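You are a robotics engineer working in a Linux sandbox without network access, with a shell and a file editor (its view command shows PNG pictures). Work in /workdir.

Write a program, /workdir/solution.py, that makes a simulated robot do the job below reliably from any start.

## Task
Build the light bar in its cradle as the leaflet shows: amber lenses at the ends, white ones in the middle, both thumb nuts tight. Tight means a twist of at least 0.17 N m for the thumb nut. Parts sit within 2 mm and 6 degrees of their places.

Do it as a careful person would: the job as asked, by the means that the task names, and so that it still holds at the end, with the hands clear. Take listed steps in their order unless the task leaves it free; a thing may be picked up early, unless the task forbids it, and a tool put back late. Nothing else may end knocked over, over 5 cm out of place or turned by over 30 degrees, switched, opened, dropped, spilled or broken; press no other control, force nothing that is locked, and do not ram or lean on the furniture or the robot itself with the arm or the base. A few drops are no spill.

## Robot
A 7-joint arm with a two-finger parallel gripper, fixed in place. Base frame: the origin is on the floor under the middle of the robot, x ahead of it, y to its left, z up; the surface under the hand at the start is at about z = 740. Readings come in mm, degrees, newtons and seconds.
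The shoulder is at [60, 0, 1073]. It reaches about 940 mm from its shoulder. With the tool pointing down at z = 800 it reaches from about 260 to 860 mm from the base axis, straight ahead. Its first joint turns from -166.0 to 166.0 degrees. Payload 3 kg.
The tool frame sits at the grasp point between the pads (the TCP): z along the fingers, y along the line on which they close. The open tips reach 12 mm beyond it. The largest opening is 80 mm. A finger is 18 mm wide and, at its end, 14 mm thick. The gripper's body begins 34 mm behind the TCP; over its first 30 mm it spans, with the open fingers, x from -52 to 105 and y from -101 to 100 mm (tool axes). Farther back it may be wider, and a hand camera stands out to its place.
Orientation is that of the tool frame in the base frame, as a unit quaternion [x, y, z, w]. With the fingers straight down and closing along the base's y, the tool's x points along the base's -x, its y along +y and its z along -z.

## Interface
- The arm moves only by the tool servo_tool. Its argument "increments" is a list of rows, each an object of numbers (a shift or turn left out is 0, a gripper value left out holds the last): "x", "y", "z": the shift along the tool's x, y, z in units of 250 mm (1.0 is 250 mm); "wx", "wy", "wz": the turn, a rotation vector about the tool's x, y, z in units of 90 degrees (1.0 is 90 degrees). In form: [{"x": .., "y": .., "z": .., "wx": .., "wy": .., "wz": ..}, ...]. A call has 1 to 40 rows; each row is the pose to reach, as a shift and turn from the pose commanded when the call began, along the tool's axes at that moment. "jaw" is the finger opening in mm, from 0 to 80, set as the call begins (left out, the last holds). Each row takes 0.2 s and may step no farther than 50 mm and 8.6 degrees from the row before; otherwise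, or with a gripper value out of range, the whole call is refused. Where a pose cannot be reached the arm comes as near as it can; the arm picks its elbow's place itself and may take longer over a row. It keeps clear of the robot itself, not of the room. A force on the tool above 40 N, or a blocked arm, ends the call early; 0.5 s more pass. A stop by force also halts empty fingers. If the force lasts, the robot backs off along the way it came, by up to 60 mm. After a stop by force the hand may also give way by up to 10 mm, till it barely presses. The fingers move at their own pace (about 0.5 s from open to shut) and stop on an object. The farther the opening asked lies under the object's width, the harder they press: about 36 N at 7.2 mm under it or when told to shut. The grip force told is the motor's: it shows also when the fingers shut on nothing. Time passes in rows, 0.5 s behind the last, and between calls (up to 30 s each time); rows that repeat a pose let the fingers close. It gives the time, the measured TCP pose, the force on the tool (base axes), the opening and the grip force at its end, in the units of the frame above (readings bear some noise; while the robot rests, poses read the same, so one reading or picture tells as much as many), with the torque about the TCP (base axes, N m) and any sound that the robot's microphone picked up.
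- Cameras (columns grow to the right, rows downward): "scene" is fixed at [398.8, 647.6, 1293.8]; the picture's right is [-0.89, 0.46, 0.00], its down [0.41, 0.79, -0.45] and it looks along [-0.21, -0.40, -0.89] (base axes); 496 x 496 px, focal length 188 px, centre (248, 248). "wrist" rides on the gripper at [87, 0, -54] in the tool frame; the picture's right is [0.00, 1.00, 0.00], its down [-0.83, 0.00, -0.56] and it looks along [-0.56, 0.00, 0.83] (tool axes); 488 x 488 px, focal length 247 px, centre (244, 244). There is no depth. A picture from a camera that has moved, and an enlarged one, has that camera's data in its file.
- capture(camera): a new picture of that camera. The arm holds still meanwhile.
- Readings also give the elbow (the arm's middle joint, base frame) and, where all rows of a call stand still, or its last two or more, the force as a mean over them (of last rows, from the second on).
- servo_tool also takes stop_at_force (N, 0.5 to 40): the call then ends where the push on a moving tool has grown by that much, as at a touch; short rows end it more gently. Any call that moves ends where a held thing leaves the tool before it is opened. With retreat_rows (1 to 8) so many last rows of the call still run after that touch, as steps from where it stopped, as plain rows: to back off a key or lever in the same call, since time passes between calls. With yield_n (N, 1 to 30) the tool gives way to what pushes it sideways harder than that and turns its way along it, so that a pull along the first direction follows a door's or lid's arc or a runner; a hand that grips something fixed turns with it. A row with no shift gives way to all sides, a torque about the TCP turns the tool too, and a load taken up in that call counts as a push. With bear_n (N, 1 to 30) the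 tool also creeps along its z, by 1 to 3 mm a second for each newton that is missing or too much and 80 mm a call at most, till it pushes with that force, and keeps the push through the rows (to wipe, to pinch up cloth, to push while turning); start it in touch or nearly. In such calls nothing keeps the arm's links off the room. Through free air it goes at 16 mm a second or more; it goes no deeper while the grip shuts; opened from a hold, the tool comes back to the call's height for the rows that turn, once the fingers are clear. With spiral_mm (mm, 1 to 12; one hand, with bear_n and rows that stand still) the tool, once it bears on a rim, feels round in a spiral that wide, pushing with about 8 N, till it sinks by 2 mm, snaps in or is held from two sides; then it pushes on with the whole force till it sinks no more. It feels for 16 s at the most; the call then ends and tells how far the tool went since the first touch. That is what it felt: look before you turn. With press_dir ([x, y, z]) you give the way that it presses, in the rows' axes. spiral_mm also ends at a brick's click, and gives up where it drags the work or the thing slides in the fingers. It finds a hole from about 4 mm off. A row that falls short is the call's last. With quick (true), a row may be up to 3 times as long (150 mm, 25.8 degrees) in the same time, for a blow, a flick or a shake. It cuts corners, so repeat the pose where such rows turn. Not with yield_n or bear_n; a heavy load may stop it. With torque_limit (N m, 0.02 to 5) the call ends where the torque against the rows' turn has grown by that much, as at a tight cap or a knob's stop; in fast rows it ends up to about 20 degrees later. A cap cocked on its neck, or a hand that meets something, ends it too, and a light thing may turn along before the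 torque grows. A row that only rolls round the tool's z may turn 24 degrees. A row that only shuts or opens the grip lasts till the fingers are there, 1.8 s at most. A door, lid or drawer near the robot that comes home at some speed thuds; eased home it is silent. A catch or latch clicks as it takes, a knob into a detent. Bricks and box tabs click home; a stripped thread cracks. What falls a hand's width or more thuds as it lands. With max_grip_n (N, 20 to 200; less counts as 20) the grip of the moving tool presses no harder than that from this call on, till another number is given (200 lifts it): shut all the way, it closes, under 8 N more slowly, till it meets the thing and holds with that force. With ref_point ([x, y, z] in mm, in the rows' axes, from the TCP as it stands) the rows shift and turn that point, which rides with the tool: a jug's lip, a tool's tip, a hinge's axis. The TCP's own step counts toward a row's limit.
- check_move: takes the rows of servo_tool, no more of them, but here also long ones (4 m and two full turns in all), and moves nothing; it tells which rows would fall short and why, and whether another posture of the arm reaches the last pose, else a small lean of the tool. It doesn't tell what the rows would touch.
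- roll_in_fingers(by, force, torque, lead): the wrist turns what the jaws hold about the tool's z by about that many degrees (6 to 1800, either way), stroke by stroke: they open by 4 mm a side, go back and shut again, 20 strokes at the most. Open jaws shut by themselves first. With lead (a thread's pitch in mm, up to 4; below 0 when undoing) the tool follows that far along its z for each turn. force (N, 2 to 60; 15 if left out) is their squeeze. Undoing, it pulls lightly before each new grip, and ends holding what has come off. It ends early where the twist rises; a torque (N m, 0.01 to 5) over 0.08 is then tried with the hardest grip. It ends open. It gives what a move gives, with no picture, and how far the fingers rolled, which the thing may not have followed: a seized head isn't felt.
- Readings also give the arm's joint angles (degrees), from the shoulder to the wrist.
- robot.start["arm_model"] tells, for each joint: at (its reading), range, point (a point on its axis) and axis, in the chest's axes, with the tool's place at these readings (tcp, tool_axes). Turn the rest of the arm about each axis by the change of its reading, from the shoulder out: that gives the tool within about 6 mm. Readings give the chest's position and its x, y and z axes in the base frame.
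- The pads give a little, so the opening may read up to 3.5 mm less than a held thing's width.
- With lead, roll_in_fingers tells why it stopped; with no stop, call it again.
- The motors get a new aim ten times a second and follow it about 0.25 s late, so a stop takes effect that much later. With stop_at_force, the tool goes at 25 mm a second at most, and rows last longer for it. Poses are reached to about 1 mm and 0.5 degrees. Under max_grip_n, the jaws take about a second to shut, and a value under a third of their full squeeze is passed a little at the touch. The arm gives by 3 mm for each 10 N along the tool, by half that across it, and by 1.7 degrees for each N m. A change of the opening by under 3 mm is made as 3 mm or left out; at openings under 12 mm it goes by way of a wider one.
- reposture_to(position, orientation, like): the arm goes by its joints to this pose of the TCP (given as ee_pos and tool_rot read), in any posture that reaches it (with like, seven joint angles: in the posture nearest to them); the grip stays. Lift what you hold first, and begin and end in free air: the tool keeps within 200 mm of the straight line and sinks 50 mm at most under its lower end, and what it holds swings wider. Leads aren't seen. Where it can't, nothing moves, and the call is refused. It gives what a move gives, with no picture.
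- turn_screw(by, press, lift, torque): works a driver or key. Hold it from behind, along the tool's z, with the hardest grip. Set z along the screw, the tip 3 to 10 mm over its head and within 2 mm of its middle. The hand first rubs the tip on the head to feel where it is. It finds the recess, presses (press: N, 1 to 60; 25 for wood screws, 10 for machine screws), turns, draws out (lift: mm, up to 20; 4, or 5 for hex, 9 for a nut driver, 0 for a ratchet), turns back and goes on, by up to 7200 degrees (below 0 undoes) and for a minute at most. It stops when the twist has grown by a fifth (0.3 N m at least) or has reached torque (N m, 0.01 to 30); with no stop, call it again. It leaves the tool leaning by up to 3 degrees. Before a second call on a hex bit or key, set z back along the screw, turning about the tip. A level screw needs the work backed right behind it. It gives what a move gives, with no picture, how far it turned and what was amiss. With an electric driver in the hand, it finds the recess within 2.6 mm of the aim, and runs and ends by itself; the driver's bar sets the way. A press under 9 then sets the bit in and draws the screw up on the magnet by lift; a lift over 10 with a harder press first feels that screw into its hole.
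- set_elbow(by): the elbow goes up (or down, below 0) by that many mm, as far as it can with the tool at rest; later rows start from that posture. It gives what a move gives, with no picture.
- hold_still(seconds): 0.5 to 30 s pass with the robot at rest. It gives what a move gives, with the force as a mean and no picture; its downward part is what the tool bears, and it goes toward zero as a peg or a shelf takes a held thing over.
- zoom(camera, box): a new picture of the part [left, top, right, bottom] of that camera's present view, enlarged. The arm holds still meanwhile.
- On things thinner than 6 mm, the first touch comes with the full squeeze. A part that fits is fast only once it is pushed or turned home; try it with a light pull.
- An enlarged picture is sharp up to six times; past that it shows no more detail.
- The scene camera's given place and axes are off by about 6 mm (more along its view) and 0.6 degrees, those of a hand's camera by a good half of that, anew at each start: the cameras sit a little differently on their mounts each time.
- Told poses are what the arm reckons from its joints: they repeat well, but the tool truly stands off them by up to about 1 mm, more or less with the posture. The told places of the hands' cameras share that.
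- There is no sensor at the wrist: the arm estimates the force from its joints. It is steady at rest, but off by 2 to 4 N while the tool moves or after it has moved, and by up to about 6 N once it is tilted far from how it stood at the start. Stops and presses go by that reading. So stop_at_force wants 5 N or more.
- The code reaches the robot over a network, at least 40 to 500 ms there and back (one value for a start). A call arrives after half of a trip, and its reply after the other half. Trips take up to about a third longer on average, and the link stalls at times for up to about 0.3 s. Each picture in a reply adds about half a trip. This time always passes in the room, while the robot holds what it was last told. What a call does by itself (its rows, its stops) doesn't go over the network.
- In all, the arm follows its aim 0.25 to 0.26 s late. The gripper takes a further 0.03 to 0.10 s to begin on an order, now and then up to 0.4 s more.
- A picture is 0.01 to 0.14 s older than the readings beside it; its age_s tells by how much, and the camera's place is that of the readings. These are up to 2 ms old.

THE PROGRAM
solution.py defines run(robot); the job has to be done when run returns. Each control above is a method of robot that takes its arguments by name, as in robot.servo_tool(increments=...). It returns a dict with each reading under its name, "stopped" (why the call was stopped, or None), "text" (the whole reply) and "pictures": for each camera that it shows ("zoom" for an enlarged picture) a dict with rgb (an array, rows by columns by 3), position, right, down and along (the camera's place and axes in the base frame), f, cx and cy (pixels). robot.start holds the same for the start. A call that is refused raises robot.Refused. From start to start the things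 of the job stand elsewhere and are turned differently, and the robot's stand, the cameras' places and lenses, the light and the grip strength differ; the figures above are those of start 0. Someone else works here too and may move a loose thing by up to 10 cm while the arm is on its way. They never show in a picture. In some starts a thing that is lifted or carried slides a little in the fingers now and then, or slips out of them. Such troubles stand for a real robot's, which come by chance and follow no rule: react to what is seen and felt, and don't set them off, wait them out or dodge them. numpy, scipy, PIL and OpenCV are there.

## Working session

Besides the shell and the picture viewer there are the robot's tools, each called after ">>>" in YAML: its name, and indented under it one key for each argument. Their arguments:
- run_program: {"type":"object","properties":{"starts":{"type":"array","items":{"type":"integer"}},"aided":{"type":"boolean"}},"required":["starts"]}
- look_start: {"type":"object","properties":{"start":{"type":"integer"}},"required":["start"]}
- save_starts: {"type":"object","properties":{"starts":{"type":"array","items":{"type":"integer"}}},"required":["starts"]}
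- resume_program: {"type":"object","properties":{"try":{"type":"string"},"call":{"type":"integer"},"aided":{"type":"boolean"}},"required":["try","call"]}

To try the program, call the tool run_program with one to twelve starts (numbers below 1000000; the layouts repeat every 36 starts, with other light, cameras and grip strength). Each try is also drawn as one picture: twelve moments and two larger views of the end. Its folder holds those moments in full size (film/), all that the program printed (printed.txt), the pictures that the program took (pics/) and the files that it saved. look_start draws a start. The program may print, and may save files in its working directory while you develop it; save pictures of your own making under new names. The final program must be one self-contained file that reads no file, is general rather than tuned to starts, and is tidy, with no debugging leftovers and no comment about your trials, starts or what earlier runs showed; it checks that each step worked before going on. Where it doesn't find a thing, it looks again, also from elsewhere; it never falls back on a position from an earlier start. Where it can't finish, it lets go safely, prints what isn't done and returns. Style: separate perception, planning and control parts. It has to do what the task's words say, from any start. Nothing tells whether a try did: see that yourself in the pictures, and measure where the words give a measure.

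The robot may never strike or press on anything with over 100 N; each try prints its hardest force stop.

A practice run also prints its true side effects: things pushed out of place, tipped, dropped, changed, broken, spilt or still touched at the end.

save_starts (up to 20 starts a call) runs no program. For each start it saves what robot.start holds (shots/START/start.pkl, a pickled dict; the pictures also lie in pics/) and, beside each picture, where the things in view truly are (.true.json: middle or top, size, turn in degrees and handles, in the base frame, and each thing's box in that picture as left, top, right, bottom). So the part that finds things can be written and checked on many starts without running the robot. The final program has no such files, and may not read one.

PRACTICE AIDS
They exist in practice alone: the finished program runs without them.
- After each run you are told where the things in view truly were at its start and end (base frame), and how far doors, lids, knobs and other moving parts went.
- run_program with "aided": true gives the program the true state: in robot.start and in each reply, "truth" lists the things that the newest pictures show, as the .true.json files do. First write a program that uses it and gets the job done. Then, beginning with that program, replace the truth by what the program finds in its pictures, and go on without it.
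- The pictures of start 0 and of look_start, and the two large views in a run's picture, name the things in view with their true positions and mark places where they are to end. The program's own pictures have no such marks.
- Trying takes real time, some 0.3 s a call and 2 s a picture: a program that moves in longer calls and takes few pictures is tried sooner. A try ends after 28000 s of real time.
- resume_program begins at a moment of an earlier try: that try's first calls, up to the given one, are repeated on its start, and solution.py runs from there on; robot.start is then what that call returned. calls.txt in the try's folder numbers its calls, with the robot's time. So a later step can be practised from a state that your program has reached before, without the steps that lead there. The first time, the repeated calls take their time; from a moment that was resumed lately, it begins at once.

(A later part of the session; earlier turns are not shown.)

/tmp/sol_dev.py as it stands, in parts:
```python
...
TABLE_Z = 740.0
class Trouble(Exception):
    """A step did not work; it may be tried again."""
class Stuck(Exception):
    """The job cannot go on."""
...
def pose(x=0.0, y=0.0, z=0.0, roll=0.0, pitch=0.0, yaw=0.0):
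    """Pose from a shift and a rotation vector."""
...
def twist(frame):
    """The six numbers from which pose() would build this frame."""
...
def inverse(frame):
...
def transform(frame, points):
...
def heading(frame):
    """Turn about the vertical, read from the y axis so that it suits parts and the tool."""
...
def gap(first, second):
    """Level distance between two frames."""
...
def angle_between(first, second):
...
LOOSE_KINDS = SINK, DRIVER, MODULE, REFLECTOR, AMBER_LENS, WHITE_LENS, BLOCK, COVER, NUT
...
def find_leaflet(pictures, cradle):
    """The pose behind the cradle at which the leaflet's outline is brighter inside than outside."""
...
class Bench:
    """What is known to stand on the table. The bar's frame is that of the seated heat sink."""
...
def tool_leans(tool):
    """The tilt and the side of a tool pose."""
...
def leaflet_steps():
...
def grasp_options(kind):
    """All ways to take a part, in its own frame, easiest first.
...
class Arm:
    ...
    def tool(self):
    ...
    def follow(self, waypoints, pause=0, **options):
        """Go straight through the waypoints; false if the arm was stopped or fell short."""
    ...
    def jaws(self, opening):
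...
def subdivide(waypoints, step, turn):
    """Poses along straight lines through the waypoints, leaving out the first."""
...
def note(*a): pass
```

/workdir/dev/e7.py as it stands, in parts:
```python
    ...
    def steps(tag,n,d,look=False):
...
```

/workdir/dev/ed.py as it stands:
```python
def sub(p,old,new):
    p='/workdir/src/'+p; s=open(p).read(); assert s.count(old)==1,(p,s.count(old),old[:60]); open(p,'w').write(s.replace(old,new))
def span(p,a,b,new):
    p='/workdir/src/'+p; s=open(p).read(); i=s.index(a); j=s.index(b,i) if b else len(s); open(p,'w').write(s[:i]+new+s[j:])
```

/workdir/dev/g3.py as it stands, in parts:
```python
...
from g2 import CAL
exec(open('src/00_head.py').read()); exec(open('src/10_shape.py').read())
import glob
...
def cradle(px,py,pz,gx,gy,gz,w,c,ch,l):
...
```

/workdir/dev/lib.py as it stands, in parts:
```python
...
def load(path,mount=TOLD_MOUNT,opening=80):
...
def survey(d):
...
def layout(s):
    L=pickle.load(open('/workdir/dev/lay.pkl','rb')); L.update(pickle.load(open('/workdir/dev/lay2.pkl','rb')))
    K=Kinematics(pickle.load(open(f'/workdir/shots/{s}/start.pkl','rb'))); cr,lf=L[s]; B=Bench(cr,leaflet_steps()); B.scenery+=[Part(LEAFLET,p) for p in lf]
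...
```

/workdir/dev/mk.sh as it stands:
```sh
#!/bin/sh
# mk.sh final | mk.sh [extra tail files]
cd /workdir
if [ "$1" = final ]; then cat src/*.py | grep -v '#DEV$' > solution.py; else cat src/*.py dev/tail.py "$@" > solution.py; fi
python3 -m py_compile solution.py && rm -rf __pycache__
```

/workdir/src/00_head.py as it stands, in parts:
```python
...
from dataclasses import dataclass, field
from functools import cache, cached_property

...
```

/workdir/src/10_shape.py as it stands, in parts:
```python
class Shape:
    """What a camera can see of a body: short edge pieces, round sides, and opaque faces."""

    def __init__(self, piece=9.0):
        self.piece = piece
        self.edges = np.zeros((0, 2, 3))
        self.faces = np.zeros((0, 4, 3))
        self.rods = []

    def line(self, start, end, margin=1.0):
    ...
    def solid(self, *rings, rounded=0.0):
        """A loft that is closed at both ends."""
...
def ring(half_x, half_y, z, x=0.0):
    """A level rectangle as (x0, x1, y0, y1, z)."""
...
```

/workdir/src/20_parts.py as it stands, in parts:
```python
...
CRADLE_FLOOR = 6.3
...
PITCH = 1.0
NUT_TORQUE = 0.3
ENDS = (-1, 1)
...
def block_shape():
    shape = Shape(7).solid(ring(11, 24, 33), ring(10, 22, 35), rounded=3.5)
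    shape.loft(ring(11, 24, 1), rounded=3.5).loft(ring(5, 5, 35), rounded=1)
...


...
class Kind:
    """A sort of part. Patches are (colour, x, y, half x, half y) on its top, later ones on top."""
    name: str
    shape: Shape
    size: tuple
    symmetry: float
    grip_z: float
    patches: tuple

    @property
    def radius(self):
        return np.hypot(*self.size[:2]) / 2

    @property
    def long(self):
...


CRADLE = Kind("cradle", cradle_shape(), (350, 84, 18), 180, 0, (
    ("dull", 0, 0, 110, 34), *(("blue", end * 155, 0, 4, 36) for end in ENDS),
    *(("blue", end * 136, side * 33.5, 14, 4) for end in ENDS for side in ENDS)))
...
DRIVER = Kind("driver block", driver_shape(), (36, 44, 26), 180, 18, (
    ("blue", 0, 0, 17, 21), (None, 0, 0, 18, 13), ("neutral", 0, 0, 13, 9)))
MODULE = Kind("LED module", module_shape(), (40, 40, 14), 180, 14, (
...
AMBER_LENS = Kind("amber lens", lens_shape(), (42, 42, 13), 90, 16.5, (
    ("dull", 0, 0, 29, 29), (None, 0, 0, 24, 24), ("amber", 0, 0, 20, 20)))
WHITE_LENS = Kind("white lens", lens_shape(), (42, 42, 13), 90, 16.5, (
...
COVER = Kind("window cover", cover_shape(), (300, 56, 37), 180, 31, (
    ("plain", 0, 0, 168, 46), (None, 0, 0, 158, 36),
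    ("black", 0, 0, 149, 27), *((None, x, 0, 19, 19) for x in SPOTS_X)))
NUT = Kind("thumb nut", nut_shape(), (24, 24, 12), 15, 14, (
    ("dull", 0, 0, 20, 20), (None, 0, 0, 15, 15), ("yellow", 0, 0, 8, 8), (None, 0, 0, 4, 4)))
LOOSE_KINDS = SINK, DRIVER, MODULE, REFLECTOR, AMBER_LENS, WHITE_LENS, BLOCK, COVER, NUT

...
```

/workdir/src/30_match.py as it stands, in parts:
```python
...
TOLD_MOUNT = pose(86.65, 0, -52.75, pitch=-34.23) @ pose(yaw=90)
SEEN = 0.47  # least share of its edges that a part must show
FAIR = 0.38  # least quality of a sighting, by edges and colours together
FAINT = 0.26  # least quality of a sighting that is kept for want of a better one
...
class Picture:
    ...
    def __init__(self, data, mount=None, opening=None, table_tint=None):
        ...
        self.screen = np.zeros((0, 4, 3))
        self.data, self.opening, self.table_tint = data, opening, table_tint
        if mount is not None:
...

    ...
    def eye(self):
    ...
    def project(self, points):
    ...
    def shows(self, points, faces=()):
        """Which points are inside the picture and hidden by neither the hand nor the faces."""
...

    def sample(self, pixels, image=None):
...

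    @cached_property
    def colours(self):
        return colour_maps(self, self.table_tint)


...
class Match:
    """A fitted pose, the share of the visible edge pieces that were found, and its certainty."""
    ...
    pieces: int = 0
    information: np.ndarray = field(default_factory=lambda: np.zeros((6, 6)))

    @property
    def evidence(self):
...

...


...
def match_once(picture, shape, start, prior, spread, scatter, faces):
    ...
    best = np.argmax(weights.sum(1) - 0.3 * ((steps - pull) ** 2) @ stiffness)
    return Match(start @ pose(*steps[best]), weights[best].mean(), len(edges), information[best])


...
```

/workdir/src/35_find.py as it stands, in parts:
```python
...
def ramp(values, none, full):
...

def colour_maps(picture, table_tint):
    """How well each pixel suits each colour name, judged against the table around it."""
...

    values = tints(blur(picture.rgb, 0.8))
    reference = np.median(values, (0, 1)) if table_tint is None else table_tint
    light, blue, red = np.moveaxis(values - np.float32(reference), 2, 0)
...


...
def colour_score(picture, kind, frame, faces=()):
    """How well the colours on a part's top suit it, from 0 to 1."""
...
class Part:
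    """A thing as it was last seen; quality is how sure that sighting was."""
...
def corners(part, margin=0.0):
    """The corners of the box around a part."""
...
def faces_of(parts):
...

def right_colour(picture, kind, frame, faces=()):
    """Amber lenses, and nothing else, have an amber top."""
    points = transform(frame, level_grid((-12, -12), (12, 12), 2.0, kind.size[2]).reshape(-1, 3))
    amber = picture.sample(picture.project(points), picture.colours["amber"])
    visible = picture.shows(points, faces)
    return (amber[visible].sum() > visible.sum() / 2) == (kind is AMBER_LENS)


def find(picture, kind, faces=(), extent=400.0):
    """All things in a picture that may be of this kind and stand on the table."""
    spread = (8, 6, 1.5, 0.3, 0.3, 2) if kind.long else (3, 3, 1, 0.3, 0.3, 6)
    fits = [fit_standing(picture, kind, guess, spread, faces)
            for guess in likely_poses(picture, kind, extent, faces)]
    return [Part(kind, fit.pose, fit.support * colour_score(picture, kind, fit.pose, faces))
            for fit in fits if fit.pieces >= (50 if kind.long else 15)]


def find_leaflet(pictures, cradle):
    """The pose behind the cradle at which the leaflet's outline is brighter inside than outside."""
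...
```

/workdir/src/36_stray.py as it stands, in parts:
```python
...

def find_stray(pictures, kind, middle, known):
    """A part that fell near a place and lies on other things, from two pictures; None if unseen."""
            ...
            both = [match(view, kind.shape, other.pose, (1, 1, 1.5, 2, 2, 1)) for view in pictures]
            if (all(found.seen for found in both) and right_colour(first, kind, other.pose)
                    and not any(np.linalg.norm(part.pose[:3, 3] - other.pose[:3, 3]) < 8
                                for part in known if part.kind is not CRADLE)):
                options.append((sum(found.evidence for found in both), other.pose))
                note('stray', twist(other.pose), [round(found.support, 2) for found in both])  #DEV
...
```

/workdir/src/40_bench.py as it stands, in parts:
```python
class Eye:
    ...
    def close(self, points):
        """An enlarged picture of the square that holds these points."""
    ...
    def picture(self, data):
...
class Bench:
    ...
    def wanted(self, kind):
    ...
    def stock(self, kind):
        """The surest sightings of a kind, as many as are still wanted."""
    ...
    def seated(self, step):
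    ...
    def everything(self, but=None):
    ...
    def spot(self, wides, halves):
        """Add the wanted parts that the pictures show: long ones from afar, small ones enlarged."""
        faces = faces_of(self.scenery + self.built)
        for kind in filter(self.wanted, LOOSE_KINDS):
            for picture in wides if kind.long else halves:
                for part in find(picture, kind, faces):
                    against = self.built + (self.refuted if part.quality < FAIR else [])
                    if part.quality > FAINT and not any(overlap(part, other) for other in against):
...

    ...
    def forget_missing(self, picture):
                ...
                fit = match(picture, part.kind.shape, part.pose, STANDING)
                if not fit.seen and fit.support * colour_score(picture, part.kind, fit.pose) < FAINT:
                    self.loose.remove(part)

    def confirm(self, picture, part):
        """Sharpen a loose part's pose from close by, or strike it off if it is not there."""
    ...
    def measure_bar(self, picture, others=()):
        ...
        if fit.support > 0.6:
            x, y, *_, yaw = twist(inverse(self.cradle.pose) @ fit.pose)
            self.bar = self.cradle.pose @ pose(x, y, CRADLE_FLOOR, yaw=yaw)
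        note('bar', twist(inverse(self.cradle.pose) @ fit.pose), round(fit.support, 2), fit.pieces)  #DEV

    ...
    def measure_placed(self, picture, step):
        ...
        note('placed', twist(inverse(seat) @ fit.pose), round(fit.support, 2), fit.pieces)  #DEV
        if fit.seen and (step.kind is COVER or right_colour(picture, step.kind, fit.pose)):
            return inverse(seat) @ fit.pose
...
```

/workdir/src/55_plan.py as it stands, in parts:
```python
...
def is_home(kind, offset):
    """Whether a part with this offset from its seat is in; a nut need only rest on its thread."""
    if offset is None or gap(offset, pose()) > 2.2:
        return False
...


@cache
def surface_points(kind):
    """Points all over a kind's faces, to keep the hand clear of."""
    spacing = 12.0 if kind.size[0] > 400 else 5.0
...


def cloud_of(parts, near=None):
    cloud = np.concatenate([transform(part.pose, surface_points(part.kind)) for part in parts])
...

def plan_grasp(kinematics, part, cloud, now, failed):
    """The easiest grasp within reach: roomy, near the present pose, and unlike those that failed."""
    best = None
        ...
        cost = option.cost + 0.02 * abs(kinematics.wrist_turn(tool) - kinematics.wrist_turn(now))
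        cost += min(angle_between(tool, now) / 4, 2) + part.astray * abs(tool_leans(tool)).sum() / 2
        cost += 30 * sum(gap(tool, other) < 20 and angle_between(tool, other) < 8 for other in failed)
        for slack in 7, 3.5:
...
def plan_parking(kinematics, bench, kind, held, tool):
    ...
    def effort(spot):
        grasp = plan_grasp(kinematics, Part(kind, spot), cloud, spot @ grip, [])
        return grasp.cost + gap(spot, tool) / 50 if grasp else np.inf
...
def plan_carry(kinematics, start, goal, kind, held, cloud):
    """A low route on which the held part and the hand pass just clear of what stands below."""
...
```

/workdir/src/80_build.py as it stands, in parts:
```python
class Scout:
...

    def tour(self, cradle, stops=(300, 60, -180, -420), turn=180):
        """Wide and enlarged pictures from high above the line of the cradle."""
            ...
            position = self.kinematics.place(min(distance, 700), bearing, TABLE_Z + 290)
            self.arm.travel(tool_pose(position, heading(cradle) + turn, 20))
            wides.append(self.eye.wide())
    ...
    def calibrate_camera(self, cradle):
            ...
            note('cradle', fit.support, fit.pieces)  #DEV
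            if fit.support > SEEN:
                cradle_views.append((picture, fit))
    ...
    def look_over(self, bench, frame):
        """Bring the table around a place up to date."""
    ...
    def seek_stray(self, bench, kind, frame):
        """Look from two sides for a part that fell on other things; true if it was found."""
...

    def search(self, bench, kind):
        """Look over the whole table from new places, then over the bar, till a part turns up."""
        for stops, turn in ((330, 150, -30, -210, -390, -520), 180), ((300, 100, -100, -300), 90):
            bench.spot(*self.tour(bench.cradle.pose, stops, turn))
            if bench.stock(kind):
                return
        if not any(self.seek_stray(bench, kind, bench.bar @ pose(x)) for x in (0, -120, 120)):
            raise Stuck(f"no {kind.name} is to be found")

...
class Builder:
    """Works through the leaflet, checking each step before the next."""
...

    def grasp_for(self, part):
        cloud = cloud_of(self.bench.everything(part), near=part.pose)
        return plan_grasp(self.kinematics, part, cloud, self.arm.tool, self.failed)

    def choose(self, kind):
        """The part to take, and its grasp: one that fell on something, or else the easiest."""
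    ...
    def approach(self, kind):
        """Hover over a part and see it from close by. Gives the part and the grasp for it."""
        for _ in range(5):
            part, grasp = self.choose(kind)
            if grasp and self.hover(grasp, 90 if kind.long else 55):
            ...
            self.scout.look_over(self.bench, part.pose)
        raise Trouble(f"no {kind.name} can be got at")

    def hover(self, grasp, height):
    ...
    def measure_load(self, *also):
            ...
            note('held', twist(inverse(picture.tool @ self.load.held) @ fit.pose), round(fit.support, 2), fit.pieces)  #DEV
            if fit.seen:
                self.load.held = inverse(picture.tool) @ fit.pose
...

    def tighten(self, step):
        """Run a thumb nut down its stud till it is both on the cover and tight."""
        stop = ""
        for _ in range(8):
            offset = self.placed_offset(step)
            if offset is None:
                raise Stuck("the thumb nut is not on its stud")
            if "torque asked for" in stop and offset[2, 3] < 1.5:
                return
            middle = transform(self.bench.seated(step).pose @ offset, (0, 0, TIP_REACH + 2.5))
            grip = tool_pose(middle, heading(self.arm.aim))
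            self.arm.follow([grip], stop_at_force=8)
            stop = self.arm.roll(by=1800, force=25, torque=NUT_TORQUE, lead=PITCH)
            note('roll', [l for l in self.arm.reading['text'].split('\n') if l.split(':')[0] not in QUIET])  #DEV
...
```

```bash
cd /workdir && cat > /tmp/e.py <<'E'
import sys; sys.path.insert(0,'/workdir/dev')
from ed import *
# shapes: least support
sub('10_shape.py','''    """What a camera can see of a body: short edge pieces, round sides, and opaque faces."""

    def __init__(self, piece=9.0):
        self.piece = piece
''','''    """What a camera can see of a body: short edge pieces, round sides, and opaque faces.

    Least is the share of its edges that a picture must show for the body to count as seen.
    """

    def __init__(self, piece=9.0, least=0.45):
        self.piece, self.least = piece, least
''')
sub('20_parts.py','shape = Shape(7).solid(ring(11, 24, 33)','shape = Shape(7, least=0.37).solid(ring(11, 24, 33)')
sub('20_parts.py','''    """A sort of part. Patches are (colour, x, y, half x, half y) on its top, later ones on top."""''','''    """A sort of part. Patches are (colour, x, y, half x, half y) on its top, later ones on top.

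    Hue is the vivid colour of most of its surface, if it has one.
    """''')
sub('20_parts.py','    patches: tuple\n','    patches: tuple\n    hue: str = ""\n')
sub('20_parts.py','("neutral", 0, 0, 13, 9)))','("neutral", 0, 0, 13, 9)), "blue")')
sub('20_parts.py','("amber", 0, 0, 20, 20)))','("amber", 0, 0, 20, 20)), "amber")')
sub('20_parts.py','''("yellow", 0, 0, 8, 8), (None, 0, 0, 4, 4)))''','''("yellow", 0, 0, 8, 8),
    (None, 0, 0, 4, 4)), "yellow")''')
sub('20_parts.py','NUT_TORQUE = 0.3','NUT_TORQUE = 0.21')
sub('30_match.py','SEEN = 0.47  # least share of its edges that a part must show\n','')
sub('30_match.py','''    information: np.ndarray = field(default_factory=lambda: np.zeros((6, 6)))
''','''    information: np.ndarray = field(default_factory=lambda: np.zeros((6, 6)))
    seen: bool = False
''')
sub('30_match.py','''
    @property
    def seen(self):
        return self.support > SEEN and self.pieces >= 10
''','')
sub('30_match.py','''    return Match(start @ pose(*steps[best]), weights[best].mean(), len(edges), information[best])''','''    support = weights[best].mean()
    return Match(start @ pose(*steps[best]), support, len(edges), information[best],
                 support > shape.least and len(edges) >= 10)''')
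sub('80_build.py','if fit.support > SEEN:','if fit.seen:')
# surface points move to perception
s=open('/workdir/src/55_plan.py').read(); i=s.index('@cache\ndef surface_points'); j=s.index('def cloud_of'); sp=s[i:j]
open('/workdir/src/55_plan.py','w').write(s[:i]+s[j:])
sp=sp.replace("Points all over a kind's faces, to keep the hand clear of.","Points all over a kind's faces.")
span('35_find.py','def right_colour','def find(',sp+'''def right_colour(picture, kind, frame, faces=()):
    """Whether what shows of a part has the hue of its kind, and no other."""
    points = transform(frame, surface_points(kind))
    points = points[picture.shows(points, [transform(frame, kind.shape.faces), *faces])]
    if len(points) < 10:
        return False
    shares = {hue: picture.sample(picture.project(points), picture.colours[hue]).mean()
              for hue in ("amber", "yellow", "blue")} | {"": 0.3}
    return max(shares, key=shares.get) == kind.hue


def sighting(picture, kind, fit, faces=()):
    """A fitted part with its quality. Flawless colours make up for faint edges."""
    colours = colour_score(picture, kind, fit.pose, faces)
    return Part(kind, fit.pose, colours * (fit.support + 0.2 * ramp(colours, 0.92, 0.97)))


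''')
sub('35_find.py','''    return [Part(kind, fit.pose, fit.support * colour_score(picture, kind, fit.pose, faces))
            for fit in fits if''','''    return [sighting(picture, kind, fit, faces)
            for fit in fits if''')
sub('40_bench.py','fit.support * colour_score(picture, part.kind, fit.pose) < FAINT','sighting(picture, part.kind, fit).quality < FAINT')
sub('40_bench.py','if fit.seen and (step.kind is COVER or right_colour(picture, step.kind, fit.pose)):','if fit.seen and right_colour(picture, step.kind, fit.pose, faces_of(others)):')
sub('40_bench.py','''            x, y, *_, yaw = twist(inverse(self.cradle.pose) @ fit.pose)
            self.bar = self.cradle.pose @ pose(x, y, CRADLE_FLOOR, yaw=yaw)
''','''            x, y, *_, yaw = twist(inverse(self.bar) @ fit.pose) * fit.pieces / (fit.pieces + 20)
            self.bar = self.bar @ pose(x, y, yaw=yaw)
''')
sub('55_plan.py','gap(offset, pose()) > 2.2','gap(offset, pose()) > 2.5')
# stray plausibility
sub('36_stray.py','''            if (all(found.seen for found in both) and right_colour(first, kind, other.pose)
                    and not any(np.linalg.norm(part.pose[:3, 3] - other.pose[:3, 3]) < 8
                                for part in known if part.kind is not CRADLE)):
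''','''            if has_room(Part(kind, other.pose), known) and all(
                    found.seen and right_colour(view, kind, found.pose)
                    for view, found in zip(pictures, both)):
''')
sub('36_stray.py','def find_stray(','''def has_room(part, others):
    """Whether a part is above the table, with its middle in none of the others."""
    def middle(thing):
        return thing.pose @ pose(z=thing.kind.size[2] / 2)

    return corners(part)[:, 2].min() > TABLE_Z - 7 and not any(
        (abs((inverse(middle(other)) @ middle(part))[:3, 3]) < np.array(other.kind.size) / 2 - 2).all()
        for other in others if other.kind is not CRADLE)


def find_stray(''')
# loyalty
sub('55_plan.py','''def plan_grasp(kinematics, part, cloud, now, failed):
    """The easiest grasp within reach: roomy, near the present pose, and unlike those that failed."""''','''def plan_grasp(kinematics, part, cloud, now, failed=(), loyalty=0):
    """The easiest grasp within reach: roomy, near the present pose, and unlike those that failed.

    Loyalty is what it costs to turn the hand from how it stands now.
    """''')
sub('55_plan.py','''        cost += min(angle_between(tool, now) / 4, 2) + part.astray * abs(tool_leans(tool)).sum() / 2
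''','''        cost += loyalty * (angle_between(tool, now) > 6) + part.astray * abs(tool_leans(tool)).sum() / 2
''')
sub('55_plan.py','cloud, spot @ grip, [])','cloud, spot @ grip)')
sub('80_build.py','''    def grasp_for(self, part):''','''    def grasp_for(self, part, loyalty=0):''')
sub('80_build.py','self.arm.tool, self.failed)','self.arm.tool, self.failed, loyalty)')
span('80_build.py','        for _ in range(5):\n            part, grasp = self.choose','        raise Trouble(f"no {kind.name} can be got at")','''        for _ in range(3):
            part, grasp = self.choose(kind)
            for loyalty in 10, 100, 100:
                if not (grasp and self.hover(grasp, 90 if kind.long else 55)
                        and self.bench.confirm(self.eye.close(corners(part, 25)), part)):
                    break
                grasp = self.grasp_for(part, loyalty)
                if grasp and angle_between(self.arm.tool, grasp.tool) < 8:
                    return part, grasp
            note('!! no approach', grasp is not None, twist(part.pose))  #DEV
            self.scout.look_over(self.bench, part.pose)
''')
span('80_build.py','    def search(self','        if not any(self.seek_stray','''    def search(self, bench, kind):
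        """Look over the table from afar, then from nearer, then over the bar, till a part turns up."""
        bench.spot(*self.tour(bench.cradle.pose, (380, 190, 0, -190, -380, -520)))
        for x, y in ((400, 170), (400, -80), (200, -120), (0, -120), (-200, -120), (-400, -80),
                     (-400, 170), (-200, 100), (0, 100), (200, 100)):
            if not bench.stock(kind):
                self.look_over(bench, bench.cradle.pose @ pose(x, y))
''')
sub('80_build.py','''        if not any(self.seek_stray(bench, kind, bench.bar @ pose(x)) for x in (0, -120, 120)):
''','''        if not (bench.stock(kind)
                or any(self.seek_stray(bench, kind, bench.bar @ pose(x)) for x in (0, -120, 120))):
''')
sub('80_build.py','stops=(300, 60, -180, -420), turn=180):','stops=(300, 60, -180, -420)):')
sub('80_build.py','heading(cradle) + turn, 20))','heading(cradle) + 180, 20))')
span('80_build.py','    def tighten','            middle = transform(','''    def tighten(self, step):
        """Run a thumb nut down its stud till it is on the cover and has twice borne the twist."""
        stop, borne = "", 0
        for _ in range(14):
            offset = self.placed_offset(step)
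            if offset is None:
                raise Stuck("the thumb nut is not on its stud")
            borne += "torque asked for" in stop and offset[2, 3] < 1.5
            if borne == 2:
                return
''')
sub('80_build.py','force=25, torque','force=60, torque')
E
python3 /tmp/e.py && cat > dev/drop.py <<'E'

import os
START=int(os.getcwd().split('start')[-1]); RNG=np.random.default_rng(START+1000*int(os.getcwd().split('/')[-1][:3]))
_carry=Builder.carry
def carry(b,goal):
    far=gap(b.arm.aim,goal)>100 and gap(goal,b.bench.seated(b.todo[0]).pose)<40
    if far and len(b.bench.done)>=SKIP[START%len(SKIP)] and RNG.random()<PDROP:
        path=subdivide([b.arm.aim]+plan_carry(b.kinematics,b.arm.aim,goal,b.load.kind,b.load.held,cloud_of(b.bench.everything())),4,8)
        d=RNG.uniform(0,DMAX); i=[gap(p,goal)<=d for p in path].index(True)
        b.arm.follow(path[:i][::-8][::-1]+[path[i]]); b.arm.follow([b.arm.aim@pose(pitch=RNG.uniform(-5,5))]); b.arm.jaws(b.arm.opening+5); b.arm.jaws(b.load.width-10)
        r=b.eye.robot.capture(camera='scene').get('truth',[])+b.eye.robot.capture(camera='wrist').get('truth',[])
        ts=sorted((t for t in r if b.load.kind.name.lower() in t['name']),key=lambda t:np.linalg.norm(np.array(t['centre'][:2])-b.arm.tool[:2,3]))
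        note('!! DROP',b.load.kind.name,round(d),{str((transform(inverse(b.bench.bar),t['centre']).round().tolist(),t.get('yaw'),t.get('tilt'))) for t in ts[:3]})
        b.check_grip()
    _carry(b,goal)
Builder.carry=carry
PDROP=0.3; DMAX=60; SKIP=[0,3,6,9,12,14]
E
dev/mk.sh dev/nonut.py dev/drop.py; grep -h -o "'tilt[^,]*" -m1 shots/0/pics/*.true.json | head -2; python3 -c "
import json;print(json.load(open('/workdir/shots/0/pics/000_scene.true.json'))['things'][1])"; grep -h -o "([^()]*, [0-9.]*)" runs/017_*/truth.txt | head -3
```

```text
{'name': 'driver block', 'centre': [608.0, 154.0, 753.0], 'size': [36.0, 44.0, 26.0], 'yaw': -63.0, 'tilt': 0, 'foot_top_z': [740.0, 766.0], 'box': [114, 221, 135, 239]}
('finned heat sink', [213.0, 392.0, 776.0], -39.0, 0)
('driver block', [608.0, 154.0, 753.0], -63.0, 0)
('square led module', [158.0, 674.0, 747.0], 142.0, 0)
```

>>> run_program:
  starts: [14,19,23,24,26,28,29,32,33,34,18,31]
  aided: true

```text
start 14: the simulator could not run this start; take another

start 19: the simulator could not run this start; take another

start 23: the simulator could not run this start; take another

start 24: the simulator could not run this start; take another

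start 26: the simulator could not run this start; take another

start 28: the simulator could not run this start; take another

start 29: the simulator could not run this start; take another

start 32: the simulator could not run this start; take another

start 33: the simulator could not run this start; take another

start 34: the program ran to its end; ended at 666 s after 340 calls; force stops 0; side effects: none; picture: runs/022_start34/film.png
truly, at the start (base frame, mm): finned heat sink middle [336.0, 151.0, 776.0], turned 77.0 degrees; driver block middle [405.0, -344.0, 753.0], turned -151.0 degrees; square led module middle [292.0, 372.0, 747.0], turned -156.0 degrees; square reflector middle [406.0, 377.0, 748.0], turned 156.0 degrees; amber lens middle [397.0, -256.0, 746.0], turned -28.0 degrees; square led module middle [636.0, 344.0, 747.0], turned 17.0 degrees; square reflector middle [513.0, 328.0, 748.0], turned 39.0 degrees; white lens middle [282.0, -316.0, 746.0], turned 116.0 degrees; square led module middle [770.0, 381.0, 747.0], turned -81.0 degrees; square reflector middle [551.0, 448.0, 748.0], turned 169.0 degrees; white lens middle [535.0, -196.0, 746.0], turned 115.0 degrees; square led module middle [563.0, 240.0, 747.0], turned 52.0 degrees; square reflector middle [660.0, 497.0, 748.0], turned -32.0 degrees; amber lens middle [774.0, -205.0, 746.0], turned 83.0 degrees; window cover middle [642.0, 107.0, 759.0], turned 88.0 degrees; end block middle [418.0, -160.0, 758.0], turned -143.0 degrees
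truly, at the end (base frame, mm): finned heat sink middle [462.0, 100.0, 782.0], turned -90.0 degrees; driver block middle [462.0, 100.0, 783.0], turned -90.0 degrees; square reflector middle [463.0, 55.0, 788.0], turned -90.0 degrees; amber lens middle [462.0, 198.0, 798.0], turned -180.0 degrees; square led module middle [462.0, 145.0, 777.0], turned 90.0 degrees; square reflector middle [462.0, 3.0, 788.0], turned 90.0 degrees; white lens middle [463.0, 55.0, 798.0], turned 0.0 degrees; square led module middle [462.0, 3.0, 777.0], turned -90.0 degrees; square reflector middle [463.0, 145.0, 788.0], turned -180.0 degrees; white lens middle [463.0, 145.0, 798.0], turned -180.0 degrees; square reflector middle [462.0, 198.0, 788.0], turned 90.0 degrees; amber lens middle [514.0, -2.0, 760.0], turned 113.0 degrees; window cover middle [642.0, 107.0, 759.0], turned 88.0 degrees; end block middle [418.0, -160.0, 758.0], turned -143.0 degrees; end block middle [362.0, -46.0, 758.0], turned 169.0 degrees; thumb nut middle [634.0, -102.0, 746.0], turned -5.0 degrees
amber lens at +97 mm: the part slipped out of the fingers
Stopped: no amber lens is to be found. Not done: amber lens at +97 mm, end block at -137 mm, end block at +137 mm, window cover, thumb nut at -137 mm, thumb nut at +137 mm.

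start 18: the simulator could not run this start; take another

start 31: the simulator could not run this start; take another
```

```bash
cd /workdir/runs; for d in 022_*; do echo "$d"; grep '!!\| stray ' $d/log.txt | grep -v 'sound\|slipped' | awk '{k=$1 $3; if(k!=p) print; p=k}' | cut -c1-190 | head -22; done
```

```text
022_start14
022_start18
022_start19
022_start23
022_start24
022_start26
022_start28
022_start29
022_start31
022_start32
022_start33
022_start34
[193 p73] !! DROP amber lens 34 {'([102.0, 52.0, 14.0], 113.0, 130)', '([-98.0, 1.0, 52.0], -180.0, 0)'}
[195 p74] !! look again
[198 p75] !! look again
[245 p105] !! no approach True [513.11  -4.57 740.11  -0.01  -0.01  39.55]
```

```bash
cd /workdir/runs && ls -la 022_start14 022_start19 | head -20; df -h /workdir /tmp | cat; du -sh /workdir/runs; free -g; tail -3 022_start34/log.txt | cut -c1-200; ls 022_start34/film | head -3
```

```text
022_start14:
total 128
drwxr-xr-x  4 agent agent  4096 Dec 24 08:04 .
drwxr-xr-x 69 agent agent  4096 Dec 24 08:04 ..
drwxr-xr-x  2 agent agent  4096 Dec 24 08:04 .link
-rw-r--r--  1 agent agent   543 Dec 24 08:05 log.txt
drwxr-xr-x  2 agent agent  4096 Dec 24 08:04 pics
-rw-r--r--  1 agent agent     0 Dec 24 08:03 printed.txt
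-rw-r--r--  1 agent agent 91097 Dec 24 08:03 solution.py
-rw-r--r--  1 agent agent 14356 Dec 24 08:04 truth.txt

022_start19:
total 136
drwxr-xr-x  4 agent agent  4096 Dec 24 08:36 .
drwxr-xr-x 69 agent agent  4096 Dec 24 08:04 ..
drwxr-xr-x  2 agent agent  4096 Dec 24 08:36 .link
-rw-r--r--  1 agent agent  5624 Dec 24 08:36 ck027.pkl
-rw-r--r--  1 agent agent  1277 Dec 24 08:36 log.txt
drwxr-xr-x  2 agent agent  4096 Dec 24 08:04 pics
-rw-r--r--  1 agent agent     0 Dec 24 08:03 printed.txt
Filesystem      Size  Used Avail Use% Mounted on
/dev/vda        252G  2.9G   79G   4% /
/dev/vda        252G  2.9G   79G   4% /
1.4G	/workdir/runs
               total        used        free      shared  buff/cache   available
Mem:               3           0           3           0           0           3
Swap:              0           0           0
[321 p163] bench [('thumb nut', 634.0, -102.0, 0.91), ('thumb nut', 552.0, -115.0, 0.94), ('end block', 361.0, -46.0, 0.84), ('end block', 417.0, -160.0, 0.84), ('window cover', 642.0, 106.0, 0.62)]
[326 p167] bench [('thumb nut', 552.0, -115.0, 0.94), ('end block', 361.0, -46.0, 0.84), ('end block', 417.0, -160.0, 0.84), ('window cover', 642.0, 106.0, 0.62), ('thumb nut', 634.0, -102.0, 0.97)]
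[340 p173] == end real 2684
00_0s.png
01_53s.png
02_71s.png
```

```bash
cd /workdir/runs && (dmesg 2>&1 | tail -5 | cut -c1-200); free -m; for d in 022_*; do echo $d $(stat -c %y $d/log.txt | cut -c12-19) $(tail -1 $d/log.txt | cut -c1-50); done; ps aux --sort=-rss | head -5 | cut -c1-150; cd ../dev; cat > t24.py <<'E'
from lib import *
import resource
m=lambda t: print(t,resource.getrusage(0).ru_maxrss//1024,'MB',round(time.process_time(),1))
m('import'); c,W,H,C=survey('/workdir/runs/017_start0'); m('pics'); B=Bench(c['cradle'],leaflet_steps())
find(W[0],CRADLE,extent=900.); m('cradle')
B.scenery.append(find_leaflet(W,c['cradle'])); m('leaflet'); B.spot(W,H); m('spot')
print({k:v.dtype for k,v in W[0].colours.items()})
[grasp_options(k) for k in LOOSE_KINDS]; m('opts')
E
python3 t24.py
```

```text
bash: line 108: dmesg: command not found
               total        used        free      shared  buff/cache   available
Mem:            3984         335        3583          13         291        3649
Swap:              0           0           0
022_start14 08:05:09 [27 p17] leaflet [-72.22 219.24 -0. -0. 0.
022_start18 08:36:19 [27 p17] == heat sink t 33.4 real 1942
022_start19 08:36:13 [27 p17] == heat sink t 38.7 real 1936
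022_start23 08:05:52 [26 p17] leaflet [ 47.38 224.04 0. -0. -0.
022_start24 08:14:30 [35 p19] in [562.5, 150.3, 763.0] F [0.0, 0.2,
022_start26 08:35:51 [27 p17] == heat sink t 31.6 real 1937
022_start28 08:36:18 [27 p17] == heat sink t 31.6 real 1916
022_start29 08:05:54 [27 p17] leaflet [ 10.76 245.7 0. 0. -0.
022_start31 08:05:17 [27 p17] leaflet [ 35.65 226.08 0. 0. 0.
022_start32 08:36:18 [26 p17] == heat sink t 32.1 real 1916
022_start33 08:35:45 [26 p17] == heat sink t 27.9 real 1931
022_start34 08:48:16 [340 p173] == end real 2684
USER       PID %CPU %MEM    VSZ   RSS TTY      STAT START   TIME COMMAND
root         1  0.4  0.3  65816 13448 ?        S<Ll 04:04   1:20 /process_api --firecracker-init --addr 0.0.0.0:2024 --max-ws-buffer-size 32768 --bloc
agent    22195  0.0  0.1   7112  4228 ?        R    08:49   0:00 ps aux --sort=-rss
agent      445  0.0  0.0   6068  3556 ?        Ss   04:04   0:00 bash /dev/fd/3
import 92 MB 0.5
pics 153 MB 0.6
cradle 198 MB 2.1
leaflet 198 MB 4.8
spot 322 MB 31.5
{'plain': dtype('float32'), 'dull': dtype('float32'), 'dim': dtype('float32'), 'neutral': dtype('float32'), 'white': dtype('float32'), 'grey': dtype('float32'), 'black': dtype('float32'), 'blue': dtype('float32'), 'yellow': dtype('float32'), 'amber': dtype('float32'), 'ridge': dtype('float32')}
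opts 329 MB 35.3
```

```bash
cd /workdir && cat > /tmp/e.py <<'E'
import sys; sys.path.insert(0,'/workdir/dev')
from ed import *
sub('00_head.py','from functools import cache, cached_property','from functools import cache, lru_cache')
sub('30_match.py','''    @cached_property
    def colours(self):
        return colour_maps(self, self.table_tint)''','''    @property
    def colours(self):
        return colour_maps(self)''')
sub('30_match.py','self.data, self.opening, self.table_tint = data, opening, table_tint','self.data, self.opening, self.table_tint = dict(data, rgb=self.rgb), opening, table_tint')
sub('35_find.py','def colour_maps(picture, table_tint):','@lru_cache(maxsize=2)\ndef colour_maps(picture):')
sub('35_find.py','if table_tint is None else table_tint','if picture.table_tint is None else picture.table_tint')
sub('40_bench.py','''        for kind in filter(self.wanted, LOOSE_KINDS):
            for picture in wides if kind.long else halves:
                for part in find(picture, kind, faces):
''','''        for picture, kind in itertools.product(wides + halves, LOOSE_KINDS):
            if self.wanted(kind) and kind.long == (picture in wides):
                for part in find(picture, kind, faces):
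''')
E
python3 /tmp/e.py; cd dev; python3 t24.py | grep -v plain; cd ..; rm -rf runs/00[1-9]_* runs/01[0134]_*/film 2>/dev/null; sed -i 's/PDROP=0.3;/PDROP=0.4;/' dev/drop.py; dev/mk.sh dev/nonut.py dev/drop.py; ls runs | head -3
```

```text
import 92 MB 0.5
pics 143 MB 0.7
cradle 181 MB 2.3
leaflet 181 MB 5.2
spot 216 MB 33.7
opts 222 MB 37.6
010_start2
011_start0
011_start16
```

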